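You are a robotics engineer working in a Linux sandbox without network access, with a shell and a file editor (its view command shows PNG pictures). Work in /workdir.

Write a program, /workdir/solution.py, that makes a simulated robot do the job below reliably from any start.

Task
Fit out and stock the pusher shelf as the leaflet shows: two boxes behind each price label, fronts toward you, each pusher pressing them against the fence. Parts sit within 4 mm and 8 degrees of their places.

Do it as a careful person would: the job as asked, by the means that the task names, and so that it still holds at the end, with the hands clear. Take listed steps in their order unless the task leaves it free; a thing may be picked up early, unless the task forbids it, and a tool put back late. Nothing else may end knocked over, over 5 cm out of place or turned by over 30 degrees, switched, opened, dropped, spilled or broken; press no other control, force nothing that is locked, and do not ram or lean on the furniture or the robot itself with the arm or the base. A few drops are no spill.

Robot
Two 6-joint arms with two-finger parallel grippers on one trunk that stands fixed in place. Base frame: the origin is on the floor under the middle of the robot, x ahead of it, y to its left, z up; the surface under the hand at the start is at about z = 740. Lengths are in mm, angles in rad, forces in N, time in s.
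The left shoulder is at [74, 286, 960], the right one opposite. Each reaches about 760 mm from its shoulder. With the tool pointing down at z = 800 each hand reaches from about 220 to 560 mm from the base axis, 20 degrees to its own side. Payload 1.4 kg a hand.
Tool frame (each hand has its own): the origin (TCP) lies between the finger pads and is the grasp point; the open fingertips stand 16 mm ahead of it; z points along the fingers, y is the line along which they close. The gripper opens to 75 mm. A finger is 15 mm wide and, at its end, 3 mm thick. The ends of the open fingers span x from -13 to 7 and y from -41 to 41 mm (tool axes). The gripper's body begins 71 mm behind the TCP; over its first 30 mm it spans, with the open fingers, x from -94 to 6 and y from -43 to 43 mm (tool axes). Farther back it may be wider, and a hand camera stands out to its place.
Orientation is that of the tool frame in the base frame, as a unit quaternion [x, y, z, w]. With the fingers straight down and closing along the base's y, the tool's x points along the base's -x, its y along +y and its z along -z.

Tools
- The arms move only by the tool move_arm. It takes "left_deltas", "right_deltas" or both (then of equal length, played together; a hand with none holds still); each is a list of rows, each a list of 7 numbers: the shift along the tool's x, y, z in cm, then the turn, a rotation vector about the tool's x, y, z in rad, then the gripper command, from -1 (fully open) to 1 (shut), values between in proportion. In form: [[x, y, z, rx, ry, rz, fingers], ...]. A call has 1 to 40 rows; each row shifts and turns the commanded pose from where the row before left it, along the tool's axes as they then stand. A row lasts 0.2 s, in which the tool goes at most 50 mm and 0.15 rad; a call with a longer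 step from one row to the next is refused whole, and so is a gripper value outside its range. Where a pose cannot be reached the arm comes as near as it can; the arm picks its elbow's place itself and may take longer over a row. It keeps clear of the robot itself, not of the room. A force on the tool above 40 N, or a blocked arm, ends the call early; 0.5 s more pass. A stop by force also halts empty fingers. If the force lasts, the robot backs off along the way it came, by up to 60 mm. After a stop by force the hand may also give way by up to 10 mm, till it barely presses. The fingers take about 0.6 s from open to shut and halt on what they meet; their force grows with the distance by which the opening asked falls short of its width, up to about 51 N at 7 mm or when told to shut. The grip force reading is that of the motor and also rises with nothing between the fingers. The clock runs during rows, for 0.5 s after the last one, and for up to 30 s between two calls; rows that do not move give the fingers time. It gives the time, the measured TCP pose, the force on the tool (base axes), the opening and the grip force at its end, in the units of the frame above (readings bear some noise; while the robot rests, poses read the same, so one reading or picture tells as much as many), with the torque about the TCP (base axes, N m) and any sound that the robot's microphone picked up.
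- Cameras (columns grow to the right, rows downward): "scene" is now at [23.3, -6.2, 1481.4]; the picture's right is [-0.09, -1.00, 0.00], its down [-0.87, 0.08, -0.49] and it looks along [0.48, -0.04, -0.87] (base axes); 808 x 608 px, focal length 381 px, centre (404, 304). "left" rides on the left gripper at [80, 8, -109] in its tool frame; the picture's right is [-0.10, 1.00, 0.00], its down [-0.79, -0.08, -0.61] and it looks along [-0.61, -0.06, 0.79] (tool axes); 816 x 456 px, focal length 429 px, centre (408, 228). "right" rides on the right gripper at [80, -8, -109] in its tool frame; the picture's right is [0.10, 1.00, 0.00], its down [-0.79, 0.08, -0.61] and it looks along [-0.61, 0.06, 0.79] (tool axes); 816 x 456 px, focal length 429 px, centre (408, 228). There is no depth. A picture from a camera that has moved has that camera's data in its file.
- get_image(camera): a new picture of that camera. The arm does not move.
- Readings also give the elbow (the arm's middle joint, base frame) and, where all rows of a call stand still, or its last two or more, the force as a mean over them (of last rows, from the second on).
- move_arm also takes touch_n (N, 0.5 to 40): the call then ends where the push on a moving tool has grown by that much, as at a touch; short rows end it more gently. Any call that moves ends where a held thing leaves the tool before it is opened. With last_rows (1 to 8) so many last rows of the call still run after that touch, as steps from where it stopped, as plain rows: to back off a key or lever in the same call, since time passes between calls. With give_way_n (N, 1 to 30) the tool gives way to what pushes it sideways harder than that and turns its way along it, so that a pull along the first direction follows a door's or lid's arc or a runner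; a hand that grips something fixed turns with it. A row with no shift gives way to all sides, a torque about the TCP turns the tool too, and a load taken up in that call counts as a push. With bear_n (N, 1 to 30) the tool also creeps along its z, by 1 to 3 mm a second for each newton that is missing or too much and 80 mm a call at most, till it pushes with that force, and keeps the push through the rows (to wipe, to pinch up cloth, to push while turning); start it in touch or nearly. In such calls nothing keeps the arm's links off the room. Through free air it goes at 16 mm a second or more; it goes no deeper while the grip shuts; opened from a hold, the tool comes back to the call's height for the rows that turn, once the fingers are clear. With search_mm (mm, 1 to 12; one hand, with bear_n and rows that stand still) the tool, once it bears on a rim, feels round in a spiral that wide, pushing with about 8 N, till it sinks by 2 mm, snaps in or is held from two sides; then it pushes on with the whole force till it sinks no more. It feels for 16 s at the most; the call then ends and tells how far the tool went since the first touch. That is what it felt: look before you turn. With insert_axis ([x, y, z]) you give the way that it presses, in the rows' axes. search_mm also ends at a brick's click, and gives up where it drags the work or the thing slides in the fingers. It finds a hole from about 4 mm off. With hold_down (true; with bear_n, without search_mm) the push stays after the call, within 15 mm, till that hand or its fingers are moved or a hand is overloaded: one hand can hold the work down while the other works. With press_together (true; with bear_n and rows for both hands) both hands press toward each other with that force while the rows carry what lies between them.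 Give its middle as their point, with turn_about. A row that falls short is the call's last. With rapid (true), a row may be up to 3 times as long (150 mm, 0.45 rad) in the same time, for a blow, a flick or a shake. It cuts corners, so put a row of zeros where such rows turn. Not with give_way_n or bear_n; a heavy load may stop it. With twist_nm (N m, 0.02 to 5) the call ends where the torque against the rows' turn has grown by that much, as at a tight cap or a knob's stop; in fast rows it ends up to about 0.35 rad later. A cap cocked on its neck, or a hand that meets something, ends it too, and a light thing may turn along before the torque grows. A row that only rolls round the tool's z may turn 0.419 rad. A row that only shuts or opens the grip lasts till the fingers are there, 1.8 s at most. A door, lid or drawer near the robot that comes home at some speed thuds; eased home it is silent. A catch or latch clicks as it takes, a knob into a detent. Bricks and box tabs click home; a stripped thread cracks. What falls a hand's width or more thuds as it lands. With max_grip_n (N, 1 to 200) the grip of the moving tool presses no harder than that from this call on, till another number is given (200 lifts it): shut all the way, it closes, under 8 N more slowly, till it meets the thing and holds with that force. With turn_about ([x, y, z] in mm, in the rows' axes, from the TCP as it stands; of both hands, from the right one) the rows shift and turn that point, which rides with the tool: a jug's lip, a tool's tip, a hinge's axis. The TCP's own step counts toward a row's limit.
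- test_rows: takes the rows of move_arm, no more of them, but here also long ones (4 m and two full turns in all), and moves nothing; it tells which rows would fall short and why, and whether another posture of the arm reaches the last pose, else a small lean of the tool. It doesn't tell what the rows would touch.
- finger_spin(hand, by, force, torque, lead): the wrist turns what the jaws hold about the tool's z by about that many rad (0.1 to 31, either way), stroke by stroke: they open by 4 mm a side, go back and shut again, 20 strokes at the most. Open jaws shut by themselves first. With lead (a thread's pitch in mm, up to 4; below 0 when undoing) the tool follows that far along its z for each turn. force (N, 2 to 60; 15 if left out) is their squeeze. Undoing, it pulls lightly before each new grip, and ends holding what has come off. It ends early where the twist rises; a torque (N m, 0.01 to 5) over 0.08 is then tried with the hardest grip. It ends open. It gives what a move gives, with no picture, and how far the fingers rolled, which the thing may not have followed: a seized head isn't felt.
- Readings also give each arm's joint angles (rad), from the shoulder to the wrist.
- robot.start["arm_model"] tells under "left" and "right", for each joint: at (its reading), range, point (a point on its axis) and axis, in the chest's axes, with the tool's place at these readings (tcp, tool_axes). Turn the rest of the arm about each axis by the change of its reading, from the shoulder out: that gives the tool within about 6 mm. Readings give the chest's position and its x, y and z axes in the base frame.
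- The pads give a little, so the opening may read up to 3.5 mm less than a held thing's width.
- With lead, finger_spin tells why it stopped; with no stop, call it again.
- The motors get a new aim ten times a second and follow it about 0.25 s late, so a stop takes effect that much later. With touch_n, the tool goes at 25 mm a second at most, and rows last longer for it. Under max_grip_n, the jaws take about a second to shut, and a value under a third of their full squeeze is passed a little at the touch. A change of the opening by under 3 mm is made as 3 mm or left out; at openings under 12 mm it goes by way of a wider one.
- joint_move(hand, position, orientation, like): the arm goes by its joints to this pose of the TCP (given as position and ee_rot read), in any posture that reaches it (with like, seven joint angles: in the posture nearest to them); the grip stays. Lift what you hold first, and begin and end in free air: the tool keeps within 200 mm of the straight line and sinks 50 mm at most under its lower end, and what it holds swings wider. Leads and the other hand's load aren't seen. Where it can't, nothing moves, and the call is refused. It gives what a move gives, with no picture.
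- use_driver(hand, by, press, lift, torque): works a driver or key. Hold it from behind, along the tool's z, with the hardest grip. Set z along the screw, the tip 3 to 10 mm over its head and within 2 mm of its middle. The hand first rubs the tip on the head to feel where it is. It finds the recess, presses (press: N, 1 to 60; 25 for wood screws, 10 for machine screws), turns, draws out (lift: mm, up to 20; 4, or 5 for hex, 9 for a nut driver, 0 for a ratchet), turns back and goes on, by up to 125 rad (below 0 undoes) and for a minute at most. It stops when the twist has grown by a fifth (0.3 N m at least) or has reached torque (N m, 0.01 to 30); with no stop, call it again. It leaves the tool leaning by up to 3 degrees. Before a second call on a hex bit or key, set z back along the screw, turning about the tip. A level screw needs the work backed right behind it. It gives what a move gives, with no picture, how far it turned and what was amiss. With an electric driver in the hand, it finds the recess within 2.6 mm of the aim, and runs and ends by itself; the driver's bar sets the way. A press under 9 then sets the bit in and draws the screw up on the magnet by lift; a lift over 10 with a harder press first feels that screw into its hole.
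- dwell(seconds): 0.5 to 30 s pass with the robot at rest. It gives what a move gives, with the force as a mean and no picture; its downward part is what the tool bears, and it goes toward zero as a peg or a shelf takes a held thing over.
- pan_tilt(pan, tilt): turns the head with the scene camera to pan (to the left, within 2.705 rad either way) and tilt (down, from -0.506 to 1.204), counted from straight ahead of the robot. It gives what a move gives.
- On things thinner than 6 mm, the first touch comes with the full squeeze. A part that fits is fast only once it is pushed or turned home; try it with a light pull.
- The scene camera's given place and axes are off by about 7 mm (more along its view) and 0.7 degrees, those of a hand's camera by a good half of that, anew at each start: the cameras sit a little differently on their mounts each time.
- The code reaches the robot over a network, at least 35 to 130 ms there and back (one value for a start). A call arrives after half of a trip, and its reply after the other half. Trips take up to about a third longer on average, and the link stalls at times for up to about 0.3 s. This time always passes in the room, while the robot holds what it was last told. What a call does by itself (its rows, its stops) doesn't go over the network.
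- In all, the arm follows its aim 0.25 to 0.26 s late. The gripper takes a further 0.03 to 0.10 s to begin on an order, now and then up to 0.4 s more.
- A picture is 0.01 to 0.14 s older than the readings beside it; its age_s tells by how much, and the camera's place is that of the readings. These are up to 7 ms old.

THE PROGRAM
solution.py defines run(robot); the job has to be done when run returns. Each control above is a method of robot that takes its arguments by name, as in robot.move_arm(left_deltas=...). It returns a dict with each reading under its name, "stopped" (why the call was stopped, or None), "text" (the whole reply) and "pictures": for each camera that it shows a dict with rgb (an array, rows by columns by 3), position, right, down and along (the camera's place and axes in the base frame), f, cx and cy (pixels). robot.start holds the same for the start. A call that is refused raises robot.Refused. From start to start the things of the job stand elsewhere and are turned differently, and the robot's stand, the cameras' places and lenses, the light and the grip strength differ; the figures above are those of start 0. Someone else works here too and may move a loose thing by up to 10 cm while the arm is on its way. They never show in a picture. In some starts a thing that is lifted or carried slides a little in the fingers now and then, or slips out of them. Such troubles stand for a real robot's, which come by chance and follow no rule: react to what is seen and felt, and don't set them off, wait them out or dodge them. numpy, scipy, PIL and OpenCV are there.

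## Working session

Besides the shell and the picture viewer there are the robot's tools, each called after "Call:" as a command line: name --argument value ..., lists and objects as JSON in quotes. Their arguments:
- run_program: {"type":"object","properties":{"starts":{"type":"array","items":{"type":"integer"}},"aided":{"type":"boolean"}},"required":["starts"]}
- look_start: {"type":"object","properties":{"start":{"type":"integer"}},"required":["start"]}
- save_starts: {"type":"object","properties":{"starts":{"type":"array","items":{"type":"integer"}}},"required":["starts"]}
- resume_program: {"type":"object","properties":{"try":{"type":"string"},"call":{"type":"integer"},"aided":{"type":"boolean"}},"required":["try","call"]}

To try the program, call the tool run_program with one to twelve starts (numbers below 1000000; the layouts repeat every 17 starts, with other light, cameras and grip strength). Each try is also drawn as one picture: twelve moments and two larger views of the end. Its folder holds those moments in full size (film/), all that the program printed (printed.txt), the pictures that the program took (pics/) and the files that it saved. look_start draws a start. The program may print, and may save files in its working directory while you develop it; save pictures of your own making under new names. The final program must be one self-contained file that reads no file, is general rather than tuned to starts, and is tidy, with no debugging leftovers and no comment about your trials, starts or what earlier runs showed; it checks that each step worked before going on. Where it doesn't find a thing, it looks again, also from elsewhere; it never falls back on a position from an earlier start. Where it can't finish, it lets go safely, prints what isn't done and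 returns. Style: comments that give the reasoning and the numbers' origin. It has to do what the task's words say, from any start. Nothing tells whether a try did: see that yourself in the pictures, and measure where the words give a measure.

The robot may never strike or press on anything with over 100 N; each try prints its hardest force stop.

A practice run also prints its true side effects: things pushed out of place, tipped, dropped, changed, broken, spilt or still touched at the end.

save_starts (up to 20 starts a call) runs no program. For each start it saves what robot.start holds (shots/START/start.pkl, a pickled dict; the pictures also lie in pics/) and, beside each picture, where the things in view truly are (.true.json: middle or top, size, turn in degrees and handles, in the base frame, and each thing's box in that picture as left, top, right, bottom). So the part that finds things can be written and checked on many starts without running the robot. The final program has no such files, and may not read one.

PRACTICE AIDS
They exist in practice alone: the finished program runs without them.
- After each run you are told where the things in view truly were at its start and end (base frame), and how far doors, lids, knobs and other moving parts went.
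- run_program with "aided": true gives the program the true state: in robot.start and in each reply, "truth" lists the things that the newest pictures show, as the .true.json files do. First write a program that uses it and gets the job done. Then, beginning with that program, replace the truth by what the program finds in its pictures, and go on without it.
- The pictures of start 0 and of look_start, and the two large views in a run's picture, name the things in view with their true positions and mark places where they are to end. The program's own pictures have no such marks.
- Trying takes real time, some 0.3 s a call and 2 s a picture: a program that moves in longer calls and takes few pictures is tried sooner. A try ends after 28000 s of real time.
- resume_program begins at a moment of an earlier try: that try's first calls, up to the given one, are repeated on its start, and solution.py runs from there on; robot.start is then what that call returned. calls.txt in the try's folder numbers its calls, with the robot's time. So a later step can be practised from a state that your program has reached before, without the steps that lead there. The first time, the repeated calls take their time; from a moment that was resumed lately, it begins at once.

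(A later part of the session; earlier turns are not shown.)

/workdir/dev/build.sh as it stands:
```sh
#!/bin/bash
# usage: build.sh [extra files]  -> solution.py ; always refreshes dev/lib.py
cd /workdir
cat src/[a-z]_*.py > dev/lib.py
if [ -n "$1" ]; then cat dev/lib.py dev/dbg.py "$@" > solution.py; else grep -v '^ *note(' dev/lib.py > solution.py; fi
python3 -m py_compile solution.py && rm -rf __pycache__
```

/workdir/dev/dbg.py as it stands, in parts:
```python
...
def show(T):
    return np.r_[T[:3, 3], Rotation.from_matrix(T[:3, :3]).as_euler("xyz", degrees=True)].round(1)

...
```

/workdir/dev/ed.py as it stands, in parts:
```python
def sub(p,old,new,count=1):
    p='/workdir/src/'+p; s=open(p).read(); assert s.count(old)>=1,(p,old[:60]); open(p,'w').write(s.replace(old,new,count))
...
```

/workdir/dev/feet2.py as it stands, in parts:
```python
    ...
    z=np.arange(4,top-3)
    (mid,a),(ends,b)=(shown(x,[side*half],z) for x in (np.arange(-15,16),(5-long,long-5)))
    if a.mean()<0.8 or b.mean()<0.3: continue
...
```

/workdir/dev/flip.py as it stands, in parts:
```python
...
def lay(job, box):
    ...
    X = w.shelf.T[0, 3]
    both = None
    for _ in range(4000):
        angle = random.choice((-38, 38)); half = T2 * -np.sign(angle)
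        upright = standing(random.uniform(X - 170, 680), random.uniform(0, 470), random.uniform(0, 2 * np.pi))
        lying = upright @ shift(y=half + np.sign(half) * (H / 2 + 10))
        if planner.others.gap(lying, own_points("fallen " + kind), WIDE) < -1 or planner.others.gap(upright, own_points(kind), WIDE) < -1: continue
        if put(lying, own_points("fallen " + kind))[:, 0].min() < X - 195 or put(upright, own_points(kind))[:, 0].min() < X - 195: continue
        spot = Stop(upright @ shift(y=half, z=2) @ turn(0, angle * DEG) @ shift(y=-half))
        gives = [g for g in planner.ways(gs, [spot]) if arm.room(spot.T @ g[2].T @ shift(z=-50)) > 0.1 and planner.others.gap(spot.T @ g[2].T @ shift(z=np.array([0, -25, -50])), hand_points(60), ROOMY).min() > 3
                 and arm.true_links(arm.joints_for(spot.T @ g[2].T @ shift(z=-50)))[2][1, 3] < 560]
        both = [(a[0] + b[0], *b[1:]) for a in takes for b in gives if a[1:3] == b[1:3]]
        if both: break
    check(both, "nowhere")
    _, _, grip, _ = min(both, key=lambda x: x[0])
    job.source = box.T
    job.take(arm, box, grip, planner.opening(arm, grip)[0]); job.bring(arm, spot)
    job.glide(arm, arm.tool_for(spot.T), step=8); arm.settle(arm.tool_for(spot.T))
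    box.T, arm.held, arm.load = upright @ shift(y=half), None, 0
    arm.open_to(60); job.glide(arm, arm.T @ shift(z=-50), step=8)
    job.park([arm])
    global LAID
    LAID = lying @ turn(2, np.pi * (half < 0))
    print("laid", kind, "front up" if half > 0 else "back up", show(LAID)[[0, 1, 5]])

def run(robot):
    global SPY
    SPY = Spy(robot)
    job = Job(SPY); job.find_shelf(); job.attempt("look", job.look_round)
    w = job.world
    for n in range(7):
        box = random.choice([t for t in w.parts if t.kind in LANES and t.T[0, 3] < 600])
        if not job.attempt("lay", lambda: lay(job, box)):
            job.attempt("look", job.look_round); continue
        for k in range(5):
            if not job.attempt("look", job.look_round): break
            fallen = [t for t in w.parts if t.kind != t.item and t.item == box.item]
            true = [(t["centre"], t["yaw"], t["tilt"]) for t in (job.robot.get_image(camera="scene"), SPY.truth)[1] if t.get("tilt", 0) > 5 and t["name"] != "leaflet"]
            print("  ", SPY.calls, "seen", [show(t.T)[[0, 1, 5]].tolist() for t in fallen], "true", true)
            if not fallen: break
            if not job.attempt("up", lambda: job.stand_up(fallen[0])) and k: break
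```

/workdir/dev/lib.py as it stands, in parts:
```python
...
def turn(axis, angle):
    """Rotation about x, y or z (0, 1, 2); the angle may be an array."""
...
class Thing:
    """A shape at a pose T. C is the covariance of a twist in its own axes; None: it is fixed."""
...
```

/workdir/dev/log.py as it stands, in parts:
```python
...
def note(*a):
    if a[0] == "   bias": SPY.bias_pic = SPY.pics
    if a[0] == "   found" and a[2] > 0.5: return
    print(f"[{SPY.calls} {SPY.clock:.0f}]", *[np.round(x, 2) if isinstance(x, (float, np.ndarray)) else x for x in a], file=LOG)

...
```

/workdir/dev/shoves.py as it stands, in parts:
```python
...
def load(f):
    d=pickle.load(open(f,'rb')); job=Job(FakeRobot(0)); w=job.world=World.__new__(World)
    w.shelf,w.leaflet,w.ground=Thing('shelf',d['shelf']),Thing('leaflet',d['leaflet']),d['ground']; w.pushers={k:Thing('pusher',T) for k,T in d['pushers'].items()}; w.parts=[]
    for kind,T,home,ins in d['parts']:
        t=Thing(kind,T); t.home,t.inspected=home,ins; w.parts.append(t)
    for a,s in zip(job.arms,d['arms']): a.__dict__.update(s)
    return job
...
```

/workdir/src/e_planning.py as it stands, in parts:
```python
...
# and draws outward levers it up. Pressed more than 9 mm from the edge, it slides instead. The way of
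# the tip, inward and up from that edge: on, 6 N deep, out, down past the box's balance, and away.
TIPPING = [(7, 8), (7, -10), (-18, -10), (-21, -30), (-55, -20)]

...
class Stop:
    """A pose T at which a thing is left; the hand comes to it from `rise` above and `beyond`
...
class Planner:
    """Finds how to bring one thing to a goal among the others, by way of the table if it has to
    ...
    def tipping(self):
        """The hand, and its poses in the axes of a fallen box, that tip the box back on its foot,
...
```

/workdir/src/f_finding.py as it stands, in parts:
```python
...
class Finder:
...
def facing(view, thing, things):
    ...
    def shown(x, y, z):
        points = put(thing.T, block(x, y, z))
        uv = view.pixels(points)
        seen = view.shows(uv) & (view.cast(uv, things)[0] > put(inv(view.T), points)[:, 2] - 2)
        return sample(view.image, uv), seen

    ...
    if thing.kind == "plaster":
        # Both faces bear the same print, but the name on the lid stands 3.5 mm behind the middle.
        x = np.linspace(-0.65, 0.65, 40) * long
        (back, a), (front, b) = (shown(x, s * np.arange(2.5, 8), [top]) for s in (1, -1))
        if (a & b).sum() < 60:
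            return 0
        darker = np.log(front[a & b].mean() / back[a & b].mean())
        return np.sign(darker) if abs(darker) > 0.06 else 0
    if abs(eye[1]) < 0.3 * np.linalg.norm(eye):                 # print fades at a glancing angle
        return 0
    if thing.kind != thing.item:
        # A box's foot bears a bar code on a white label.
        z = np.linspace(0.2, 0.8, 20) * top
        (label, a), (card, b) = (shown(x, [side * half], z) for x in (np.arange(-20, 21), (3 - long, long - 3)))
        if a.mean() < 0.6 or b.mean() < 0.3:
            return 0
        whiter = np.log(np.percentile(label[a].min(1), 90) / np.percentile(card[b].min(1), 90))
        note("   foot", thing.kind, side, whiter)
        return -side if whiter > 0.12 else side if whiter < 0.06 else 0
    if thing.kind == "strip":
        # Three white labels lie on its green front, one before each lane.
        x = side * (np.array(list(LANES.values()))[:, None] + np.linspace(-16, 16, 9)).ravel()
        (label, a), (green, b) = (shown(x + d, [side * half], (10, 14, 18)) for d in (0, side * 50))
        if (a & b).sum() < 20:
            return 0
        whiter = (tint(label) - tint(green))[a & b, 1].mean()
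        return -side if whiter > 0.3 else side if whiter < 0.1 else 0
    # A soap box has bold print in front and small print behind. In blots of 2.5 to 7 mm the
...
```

View /tmp/a.png

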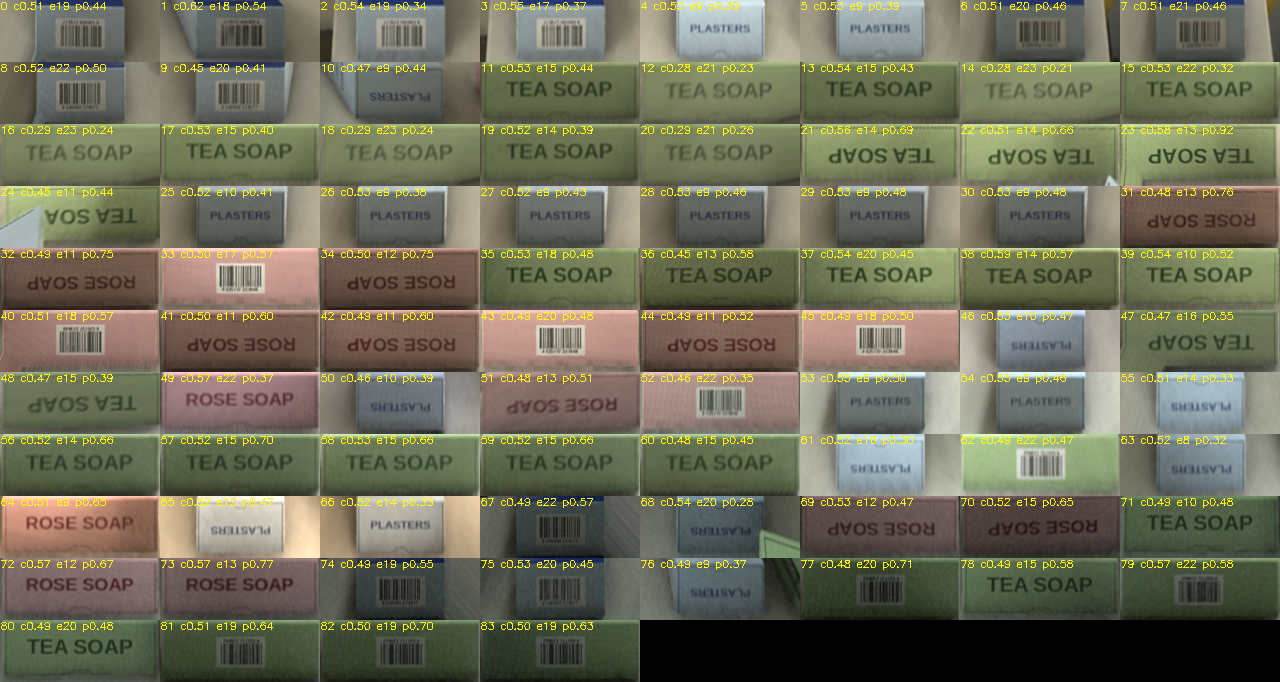

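```bash
cd /workdir && sed -i 's/np.arange(-15,16)/np.arange(-24,25)/' dev/feet2.py && OMP_NUM_THREADS=1 python3 dev/feet2.py && cat > /tmp/t.py <<'EOF'
import pickle, numpy as np
S=pickle.load(open('/tmp/feet.pkl','rb'))
foot={0,1,2,3,6,7,8,9,33,40,43,45,52,62,67,74,75,77,79,81,82,83}
out={0:[],1:[]}
for k,(kind,c,mid,ends,a,b,z) in enumerate(S):
    L=np.log(mid+3).reshape(-1,len(z),3)
    r=np.linalg.norm(np.diff(L,axis=0),axis=2).mean(0)
    r2=np.linalg.norm(L.std(0),axis=1)
    out[int(k in foot)].append((k,int((r>r.max()/2).sum()),int((r2>r2.max()/2).sum()),int((r>(r.max()+r.min())/2).sum()),round(float(a.mean()),2)))
for f in out: print(f,out[f])
EOF
python3 /tmp/t.py
```

```text
84
0 [(4, 5, 5, 5, 1.0), (5, 5, 5, 5, 1.0), (10, 6, 6, 5, 1.0), (11, 9, 11, 9, 1.0), (12, 10, 11, 10, 1.0), (13, 9, 11, 9, 1.0), (14, 10, 11, 10, 1.0), (15, 9, 11, 9, 1.0), (16, 10, 11, 10, 1.0), (17, 9, 11, 9, 1.0), (18, 11, 11, 10, 1.0), (19, 9, 11, 9, 1.0), (20, 10, 11, 10, 1.0), (21, 10, 10, 10, 1.0), (22, 9, 11, 9, 1.0), (23, 10, 10, 10, 1.0), (24, 10, 23, 10, 1.0), (25, 5, 6, 5, 1.0), (26, 5, 6, 5, 1.0), (27, 5, 6, 5, 1.0), (28, 5, 6, 5, 1.0), (29, 5, 6, 5, 1.0), (30, 5, 6, 5, 1.0), (31, 9, 9, 8, 1.0), (32, 9, 9, 8, 1.0), (34, 8, 10, 8, 1.0), (35, 9, 11, 9, 1.0), (36, 11, 11, 10, 1.0), (37, 10, 11, 10, 1.0), (38, 10, 10, 10, 1.0), (39, 10, 11, 10, 1.0), (41, 8, 9, 8, 1.0), (42, 8, 9, 8, 1.0), (44, 9, 9, 9, 1.0), (46, 5, 6, 5, 1.0), (47, 9, 11, 9, 1.0), (48, 10, 11, 10, 1.0), (49, 9, 9, 8, 1.0), (50, 5, 5, 5, 1.0), (51, 9, 10, 9, 1.0), (53, 5, 6, 5, 1.0), (54, 5, 6, 5, 1.0), (55, 5, 5, 5, 1.0), (56, 10, 11, 9, 1.0), (57, 9, 11, 9, 1.0), (58, 10, 11, 9, 1.0), (59, 10, 11, 10, 1.0), (60, 10, 11, 10, 1.0), (61, 5, 6, 5, 1.0), (63, 5, 6, 5, 1.0), (64, 9, 9, 9, 1.0), (65, 6, 6, 6, 1.0),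 (66, 5, 6, 5, 1.0), (68, 5, 5, 5, 1.0), (69, 8, 9, 7, 1.0), (70, 8, 10, 8, 1.0), (71, 10, 10, 10, 1.0), (72, 8, 8, 8, 1.0), (73, 8, 8, 8, 1.0), (76, 5, 5, 5, 1.0), (78, 10, 10, 10, 1.0), (80, 10, 10, 9, 1.0)]
1 [(0, 17, 17, 16, 1.0), (1, 16, 16, 16, 1.0), (2, 17, 18, 17, 1.0), (3, 16, 17, 16, 1.0), (6, 15, 18, 15, 1.0), (7, 15, 18, 15, 1.0), (8, 15, 18, 15, 1.0), (9, 17, 17, 16, 1.0), (33, 16, 17, 16, 1.0), (40, 17, 18, 17, 1.0), (43, 16, 17, 15, 1.0), (45, 15, 17, 15, 1.0), (52, 15, 17, 15, 1.0), (62, 15, 20, 15, 1.0), (67, 15, 16, 15, 1.0), (74, 15, 17, 15, 1.0), (75, 17, 17, 15, 1.0), (77, 17, 17, 15, 1.0), (79, 18, 20, 16, 1.0), (81, 17, 18, 17, 1.0), (82, 17, 18, 16, 1.0), (83, 17, 18, 16, 1.0)]
```

```bash
cd /workdir && cat > /tmp/e.py <<'EOF'
exec(open('dev/ed.py').read())
sub('f_finding.py','''    if abs(eye[1]) < 0.3 * np.linalg.norm(eye):                 # print fades at a glancing angle''','''    if abs(eye[1]) - half < 0.23 * np.linalg.norm(eye):         # print fades at a glancing angle''')
sub('f_finding.py','''        # A box's foot bears a bar code on a white label.
        z = np.linspace(0.2, 0.8, 20) * top
        (label, a), (card, b) = (shown(x, [side * half], z) for x in (np.arange(-20, 21), (3 - long, long - 3)))
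        if a.mean() < 0.6 or b.mean() < 0.3:
            return 0
        whiter = np.log(np.percentile(label[a].min(1), 90) / np.percentile(card[b].min(1), 90))
        note("   foot", thing.kind, side, whiter)
        return -side if whiter > 0.12 else side if whiter < 0.06 else 0
''','''        # The bar code on a box's foot is 16 mm high, the name on its lid 10 mm at the most.
        z = np.arange(4, top - 3)
        colours, seen = shown(np.arange(-24, 25), [side * half], z)
        if seen.mean() < 0.9:
            return 0
        stripes = np.linalg.norm(np.diff(np.log(colours + 3).reshape(-1, len(z), 3), axis=0), axis=2).mean(0)
        note("   foot", thing.kind, side, (stripes > stripes.max() / 2).sum())
        return -side if (stripes > stripes.max() / 2).sum() > 13 else side
''')
sub('e_planning.py','''# the tip, inward and up from that edge: on, 6 N deep, out, down past the box's balance, and away.
TIPPING = [(7, 8), (7, -10), (-18, -10), (-21, -30), (-55, -20)]''','''# the tip, inward and up from that edge: above, 12 N deep for the soft arm, outward, and away.
TIPPING = [(7, 8), (7, -28), (-35, -30), (-60, -20)]''')
EOF
python3 /tmp/e.py
python3 - <<'EOF'
s=open('/workdir/dev/flip.py').read()
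s=s.replace('''        spot = Stop(upright @''','''        ghost = Thing("fallen " + kind, lying @ turn(2, np.pi * (half < 0)))
        planner.thing = ghost
        possible = Planner.tipping(planner)
        planner.thing = box
        if not possible: continue
        spot = Stop(upright @''')
s=s.replace('''            print("  ", SPY.calls, "seen", [show(t.T)[[0, 1, 5]].tolist() for t in fallen], "true", true)
''','''            print("  ", SPY.calls, len(fallen), [t[2] for t in true])
''').replace('''show(LAID)[[0, 1, 5]])''','''show(LAID)[[0, 1, 5]].round())''').replace("range(7)","range(5)")
open('/workdir/dev/flip.py','w').write(s)
EOF
dev/build.sh dev/log.py dev/flip.py; cat dev/log.py; cat src/d_arm.py
```

```text
# ---- logging for practice runs
LOG = open("log.txt", "w", buffering=1)
LOOKS = open("looks.pkl", "wb")
def note(*a):
    if a[0] == "   bias": SPY.bias_pic = SPY.pics
    if a[0] == "   found" and a[2] > 0.5: return
    print(f"[{SPY.calls} {SPY.clock:.0f}]", *[np.round(x, 2) if isinstance(x, (float, np.ndarray)) else x for x in a], file=LOG)

class Spy:
    """Counts calls and keeps the last truth."""
    def __init__(s, robot):
        s.robot, s.start, s.Refused = robot, robot.start, robot.Refused
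        s.pics = s.bias_pic = 0
        s.calls, s.clock, s.truth, s.frame = 0, 0, robot.start.get("truth"), None
    def __getattr__(s, name):
        def call(**k):
            r = getattr(s.robot, name)(**k)
            s.calls += 1; s.clock = r.get("clock", s.clock)
            if name == "get_image": s.truth = r.get("truth"); s.pics += 1
            said = [l for l in r["text"].split("\n") if l and not l.startswith(("left_", "right_", "chest", "head", "clock", "left joints", "right joints", "stops so far"))]
            if name != "get_image" and (said or r["stopped"]): note("   SAID", r["stopped"], said)
            return r
        return call

def true_of(thing, beyond=0):
    c = [t for t in SPY.truth or [] if KINDS.get(t["name"]) == thing.item]
    if not c: return None
    T = SPY.frame @ thing.T
    mid = put(T, (thing.shape.low + thing.shape.high) / 2)
    t = min(c, key=lambda t: np.linalg.norm(np.array(t["centre"]) - mid))
    yaw = t["yaw"] + (90 if thing.kind == "divider" else 0) - yaw_of(T) / DEG
    yaw = (yaw + 180) % 360 - 180 if thing.kind not in ("divider", "fence") and thing.inspected else (yaw + 90) % 180 - 90
    tilt = np.degrees(np.arccos(min(1, T[2, 2]))); d = (np.array(t['centre']) - mid) @ T[:3, :3]
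    if max(np.abs(d).max(), abs(yaw)) < beyond: return None
    return f"true-est {d.round(1)} dyaw {yaw:.1f} tilt {t['tilt']} (est {tilt:.0f})"

def keep(view, world, flip):
    Image.fromarray(overlay(view, world.things, k=1, flip=flip)).save(f"o{SPY.calls:04d}.jpg", quality=88)

_sight = Worker.sight
def sight(self, arm, wanted=None, reach=9):
    x0 = arm.T
    w = self.world; before = [(t.kind, t.T, t.home, t.inspected) for t in w.things]; state = {k: v for k, v in arm.__dict__.items() if k not in ("robot", "held", "mishaps", "likeness")}
    view = _sight(self, arm, wanted, reach)
    pickle.dump(dict(call=SPY.calls, pic=SPY.pics, before=before, after=[t.T for t in w.things], arm=state, T=view.T, C=view.C, truth=SPY.truth, frame=SPY.frame, reach=reach, bias_pic=SPY.bias_pic,
                     wanted=w.things.index(wanted) if wanted else None, held=w.things.index(arm.held) if arm.held else None), LOOKS); LOOKS.flush()
    t = wanted or arm.held
    note("  look", arm.name[0], " ".join(f"{k.kind[:2]}{m:.2f}/{c}" for k, (m, c) in view.found.items() if c > 15), "corr", tw(inv(x0) @ arm.T), true_of(t) if t else "", f"w={arm.opening}")
    keep(view, self.world, True)
    return view
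Worker.sight = sight

_survey = Job.survey
def survey(self):
    view = _survey(self)
    w = self.world
    if SPY.truth:
        if SPY.frame is None:
            # rigid map from my world frame to the true one, from the parts
            A = np.array([t.T[:2, 3] for t in w.parts]); tr = true_things(SPY.truth)
            B = np.array([min((u for u in tr if u.kind == t.kind), key=lambda u: np.linalg.norm(u.T[:2, 3] - t.T[:2, 3])).T[:2, 3] for t in w.parts])
            a, b = A - A.mean(0), B - B.mean(0); yaw = np.arctan2((a[:, 0] * b[:, 1] - a[:, 1] * b[:, 0]).sum(), (a * b).sum())
            S = shift(*B.mean(0)) @ turn(2, yaw) @ shift(*-A.mean(0)) @ w.shelf.T
            S = standing(round((S[0, 3] - 6) / 50) * 50 + 6, round(S[1, 3] / 50) * 50, 0)
            SPY.frame = S @ inv(w.shelf.T); note("shelf", show(w.shelf.T), show(S))
        for t in SPY.truth:
            if t.get("tilt", 0) > 3 and t["name"] != "leaflet": note("TILTED", t)
        for t in w.parts:
            s = true_of(t, 4)
            if s: note("  OFF", t.kind, t.home, s)
    note("survey: pushers", [round(w.travel(k), 1) for k in LANES], "missing", w.missing())
    keep(view, w, False)
    return view
Job.survey = survey

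_run = run
def run(robot):
    global SPY
    SPY = Spy(robot); t0 = time.time()
    try:
        _run(SPY)
    finally:
        print("real", round(time.time() - t0), "cpu", round(time.process_time()), "calls", SPY.calls)

_work_note = note
def dump(job, name):
    w = job.world
    d = dict(arms=[{k: v for k, v in a.__dict__.items() if k not in ("robot", "held", "mishaps", "likeness")} for a in job.arms],
             shelf=w.shelf.T, leaflet=w.leaflet.T, pushers={k: p.T for k, p in w.pushers.items()}, ground=w.ground,
             parts=[(t.kind, t.T, t.home, t.inspected) for t in w.parts], frame=SPY.frame)
    pickle.dump(d, open(name, "wb"))
_survey2 = Job.survey
def survey2(self):
    view = _survey2(self)
    dump(self, f"s{SPY.calls:04d}.pkl")
    return view
Job.survey = survey2

import faulthandler, resource
FAULT = open("fault.txt", "w"); faulthandler.enable(FAULT)
_survey3 = Job.survey
def survey3(self):
    note("   rss", resource.getrusage(resource.RUSAGE_SELF).ru_maxrss // 1024)
    return _survey3(self)
Job.survey = survey3


# ------------------------------------------------------------------ the arms

class Trouble(Exception):
    """A step went wrong in a way that a fresh look and another try may mend."""


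def check(condition, trouble):
    if not condition:
        raise Trouble(trouble)


class Arm:
    """One arm, steered by its true poses. Its errors are learnt with a Kalman filter: the seat of
    its base (6 numbers), joint offsets (6), sag per torque (6) and the camera's seat (6)."""

    SAG = np.array([0, 0.06, 0.12, 1.0, 1.0, 0]) * DEG          # usual values, per N m
    SCATTER = spread(0.5, 0.15)                                 # what the model leaves unexplained
    DRIFT = np.diag(np.r_[[0.4] * 3, np.zeros(6), [0.1 * DEG] * 3, np.zeros(12)] ** 2)   # with each swing

    def __init__(self, robot, name):
        self.robot, self.name, self.side = robot, name, SIDE[name]
        self.held, self.grip, self.likeness = None, None, None  # a thing, its pose in the tool, its looks
        self.gripped, self.release = 0.0, 0.0                   # the openings that hold it and let it go
        self.swung = False                                      # whether it hangs loosely in the fingers
        self.load = 0.0                                         # kg
        self.mishaps = collections.Counter()                    # per grip, so that retries vary
        self.strain = np.zeros(6)                               # by how much moves have fallen short
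        self.forget()
        self.take(robot.start)
        self.fingers = -1.0
        self.mount = inv(self.read) @ View(robot.start["pictures"][name]).given

    def forget(self):
        """Start from the errors that the robot's description leads one to expect."""
        self.calibrated = False
        self.x = np.r_[np.zeros(12), self.SAG, np.zeros(6)]
        self.P = np.diag(np.r_[[12] * 3, [0.7 * DEG] * 3, np.array([1, 1, 1, 3, 3, 3]) * DEG,
                               0.7 * self.SAG + 1e-5, 3, 3, 5, [0.3 * DEG] * 3] ** 2)

    def take(self, reply):
        """Note the readings. The joint angles tell the tool's turn more finely than ee_rot."""
        angles = np.delete(reply[self.name + "_joint angles"], 2)
        self.read = pose(reply[self.name + "_position"], links(self.side, angles)[3][:3, :3])
        self.q = solve_joints(self.side, self.read)
        self.opening = reply[self.name + "_gripper_width"]
        self.stopped = reply["stopped"]

    def base(self, x):
        seat = shift(60, 300 * self.side, 900)
        return seat @ twist(x[:6]) @ inv(seat)

    def joint_errors(self, q, x):
        return x[6:12] + x[12:18] * gravity_torques(self.side, q, self.load)

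    def true_links(self, q, x=None):
        x = self.x if x is None else x
        return [self.base(x) @ T for T in links(self.side, q + self.joint_errors(q, x))]

    @property
    def T(self):
        """The tool's true pose."""
        return self.true_links(self.q)[3]

    @property
    def camera_seat(self):
        return self.mount @ twist(self.x[18:])

    def joints_for(self, T):
        """The readings at which the tool is truly at T."""
        q = solve_joints(self.side, inv(self.base(self.x)) @ T)
        return q - self.joint_errors(q - self.x[6:12], self.x)

    def room(self, T):
        return joint_room(self.joints_for(T))

    def solids(self):
        """Rough hulls of the whole arm, for masking it in pictures."""
        *joints, tool = self.true_links(self.q)
        ball = block(*[(-48, 48)] * 3)
        balls = [put(T, ball) for T in joints + [tool @ shift(*-TCP)]]
        return ([np.vstack(balls[k:k + 2]) for k in range(3)]
                + [put(tool, s) for s in hand_solids(self.opening)])

    # ---- learning

    def place(self, view, doubt=0):
        """Give a hand picture the pose and covariance that follow from what is known of the arm."""
        def camera(x):
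            return self.true_links(q, x)[3] @ self.mount @ twist(x[18:])

        q = solve_joints(self.side, view.given @ inv(self.mount))
        view.T, view.P = camera(self.x), self.P + doubt * self.DRIFT
        view.slopes = np.array([untwist(inv(view.T) @ camera(self.x + d)) for d in 1e-5 * np.eye(24)]).T * 1e5
        view.C = view.slopes @ view.P @ view.slopes.T + self.SCATTER
        view.expected = view.T, view.C

    def look(self):
        view = View(self.robot.get_image(camera=self.name)["pictures"][self.name])
        self.place(view)
        tool = view.T @ inv(self.camera_seat)
        view.hidden = view.cover([put(tool, s) for s in hand_solids(self.opening)[:8]], 4)
        return view

    def learn(self, view):
        """Take over what a fit against the shelf has told about the camera's pose."""
        T0, C0 = view.expected
        gain = view.P @ view.slopes.T @ np.linalg.inv(C0)
        self.x = self.x + gain @ untwist(inv(T0) @ view.T)
        self.P = view.P - gain @ (C0 - view.C) @ gain.T

    def find_fingers(self):
        """Learn the camera's seat from the fingers' outline."""
        view = self.look()
        view.hidden[:] = False
        view.hidden[335:] = True                # below this row the slides join the outline
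        # The fingers are the darkest thing in sight; clipping the rest removes its edges.
        view.T = self.camera_seat
        inside = view.cover(finger_solids(self.opening)) & ~view.hidden
        view.image = np.minimum(view.image, 1.7 * np.percentile(view.image[inside], 60))
        fingers = Thing("fingers", pose(), shape=Shape(finger_solids(self.opening)))
        T0, view.C = view.T, self.P[18:, 18:].copy()
        C0 = view.C
        for widths in ((20, 14, 10, 7, 5, 3), (2, 1.2, 0.7)):
            # Wide rounds only bring the outline near; the covariance must not hold them back.
            view.C = C0 * (25 if widths[0] > 2 else 1)
            match = fit(view, [fingers], [fingers], widths, outline_only=True)[0][0]
        if match > 0.45:
            C = view.C + spread(0.2, 0.05)
            gain = self.P[:, 18:] @ np.linalg.inv(C0)
            self.x = self.x + gain @ untwist(inv(T0) @ view.T)
            self.P = self.P - gain @ (C0 - C) @ gain.T
        note("   fingers", match)

    def hold(self, thing, grip, release):
        """Note that the fingers hold a thing at this pose in the tool, and how it looks there."""
        self.held, self.grip, self.release, self.gripped, self.swung = thing, grip, release, self.opening, False
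        self.likeness = Likeness(self.look(), self.camera_seat, thing.shape, grip, self.opening)
        note("   bias", "opening", self.opening)

    def check_grip(self, view):
        """Follow a slide of the held thing, if it is larger than the scatter of what is seen."""
        likeness, seen = self.likeness.follow(view)
        corners = self.held.shape.corners
        moved = np.linalg.norm(put(seen, corners) - put(self.grip, corners), axis=1).max()
        note("   slide", tw(seen @ inv(self.likeness.grip))[[0, 2, 4]], moved, likeness)
        if likeness > 0.3 and moved > (1.5 if self.held.kind in LANES else 0.035 * corners.max()):
            self.grip = seen
        self.swung |= likeness < 0.3 or abs(self.turned()) > 12 * DEG
        self.held.T = self.T @ self.grip

    def turned(self):
        """The angle by which the held thing has turned between the pads."""
        return untwist(self.grip @ inv(self.likeness.grip))[4]

    def tool_for(self, T):
        """The tool's pose that leaves the held thing at T. One that hangs loosely turns back by
        itself as it is set down."""
        return T @ inv(turn(1, -self.turned() * self.swung) @ self.grip)

    # ---- moving

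    def rows_through(self, readings, step):
        """Rows that lead from the first reading through the others, at most `step` mm each."""
        rows, (at, *readings) = [], readings
        for T in readings:
            v = untwist(inv(at) @ T)
            n = int(max(np.linalg.norm(v[:3]) / step, np.linalg.norm(v[3:]) / 0.14)) + 1
            for k in range(n):
                along = twist(v * k / n)[:3, :3].T @ v[:3]
                rows.append([*(along / n / 10), *(v[3:] / n), self.fingers])
            at = T
        return rows

    def play(self, rows, **options):
        rows = [[float(number) for number in row] for row in rows]
        for k in range(0, len(rows), 40):
            self.take(self.robot.move_arm(**{self.name + "_deltas": rows[k:k + 40]}, **options))
            if thing := self.held:
                thing.T = self.T @ self.grip
                if self.opening < 0.5 * self.gripped:
                    self.held, self.load = None, 0.0
                    thing.T = standing(*thing.T[:2, 3], yaw_of(thing.T))
                    thing.home, thing.inspected = None, False
                    raise Trouble(f"the {thing.kind} has slipped out of the fingers")
            if self.stopped:
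                break
        return self.stopped

    def still(self, count=1):
        return [[0, 0, 0, 0, 0, 0, self.fingers]] * count

    def move(self, *poses, step=30, **options):
        """Straight moves through true poses. Returns why it stopped early, or None."""
        q = self.joints_for(np.array(poses))
        check(joint_room(q).min() > -0.02, "the way leads out of reach")
        readings = [self.read, *links(self.side, q)[3]]
        stopped = self.play(self.rows_through(readings, step), **options)
        self.strain = np.zeros(6) if stopped else self.strain + untwist(inv(self.read) @ readings[-1])
        return stopped

    def relax(self):
        """Take back what the moves since the last `settle` have fallen short by, so that the tool
        no longer presses on what stopped it."""
        self.play(self.rows_through([self.read, self.read @ twist(-self.strain)], 10))
        self.strain = np.zeros(6)

    def swing(self, *courses):
        """Move through series of postures; with a load more slowly. The arm trails its aim by a
        quarter of a second, so it waits two rows at each corner lest it cut it."""
        readings, most = [self.read], np.array([42, 0.125]) * (0.6 if self.held else 1)     # mm and rad a row
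        self.P = self.P + self.DRIFT
        for postures in courses:
            T = links(self.side, postures)[3]
            steps = np.linalg.norm(np.reshape([untwist(d) for d in inv(T[:-1]) @ T[1:]], (-1, 2, 3)), axis=2)
            rows = np.r_[0, (steps / most).max(1).cumsum()]
            marks = np.r_[np.linspace(0, rows[-1], int(rows[-1]) + 2)[1:], rows[-1], rows[-1]]
            readings += list(links(self.side, np.transpose([np.interp(marks, rows, q) for q in postures.T]))[3])
        return self.play(self.rows_through(readings[:-2], 49)) or self.rest()

    def rest(self):
        """Wait until the tool stands still: after a swing the joints may still be catching up."""
        for _ in range(6):
            before = self.read
            if self.play(self.still()) or np.abs(self.read - before).max() < 0.5:
                break
            note("   RESTING", np.abs(self.read - before).max())
        return self.stopped

    def miss(self, T):
        """How far the tool is from T: mm and degrees."""
        v = untwist(inv(self.T) @ T)
        return np.linalg.norm(v[:3]), np.linalg.norm(v[3:]) / DEG

    def settle(self, T, mm=0.7, degrees=0.3, tries=4):
        """Friction leaves the tool short of its command; add the rest until it is there."""
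        for _ in range(tries):
            if np.all(np.less(self.miss(T), (mm, degrees))) or self.move(T):
                break
        self.strain = np.zeros(6)

    def open_to(self, width, **options):
        self.fingers = float(np.clip(1 - width / 37.5, -1, 1))
        return self.play(self.still(2), **options)
```

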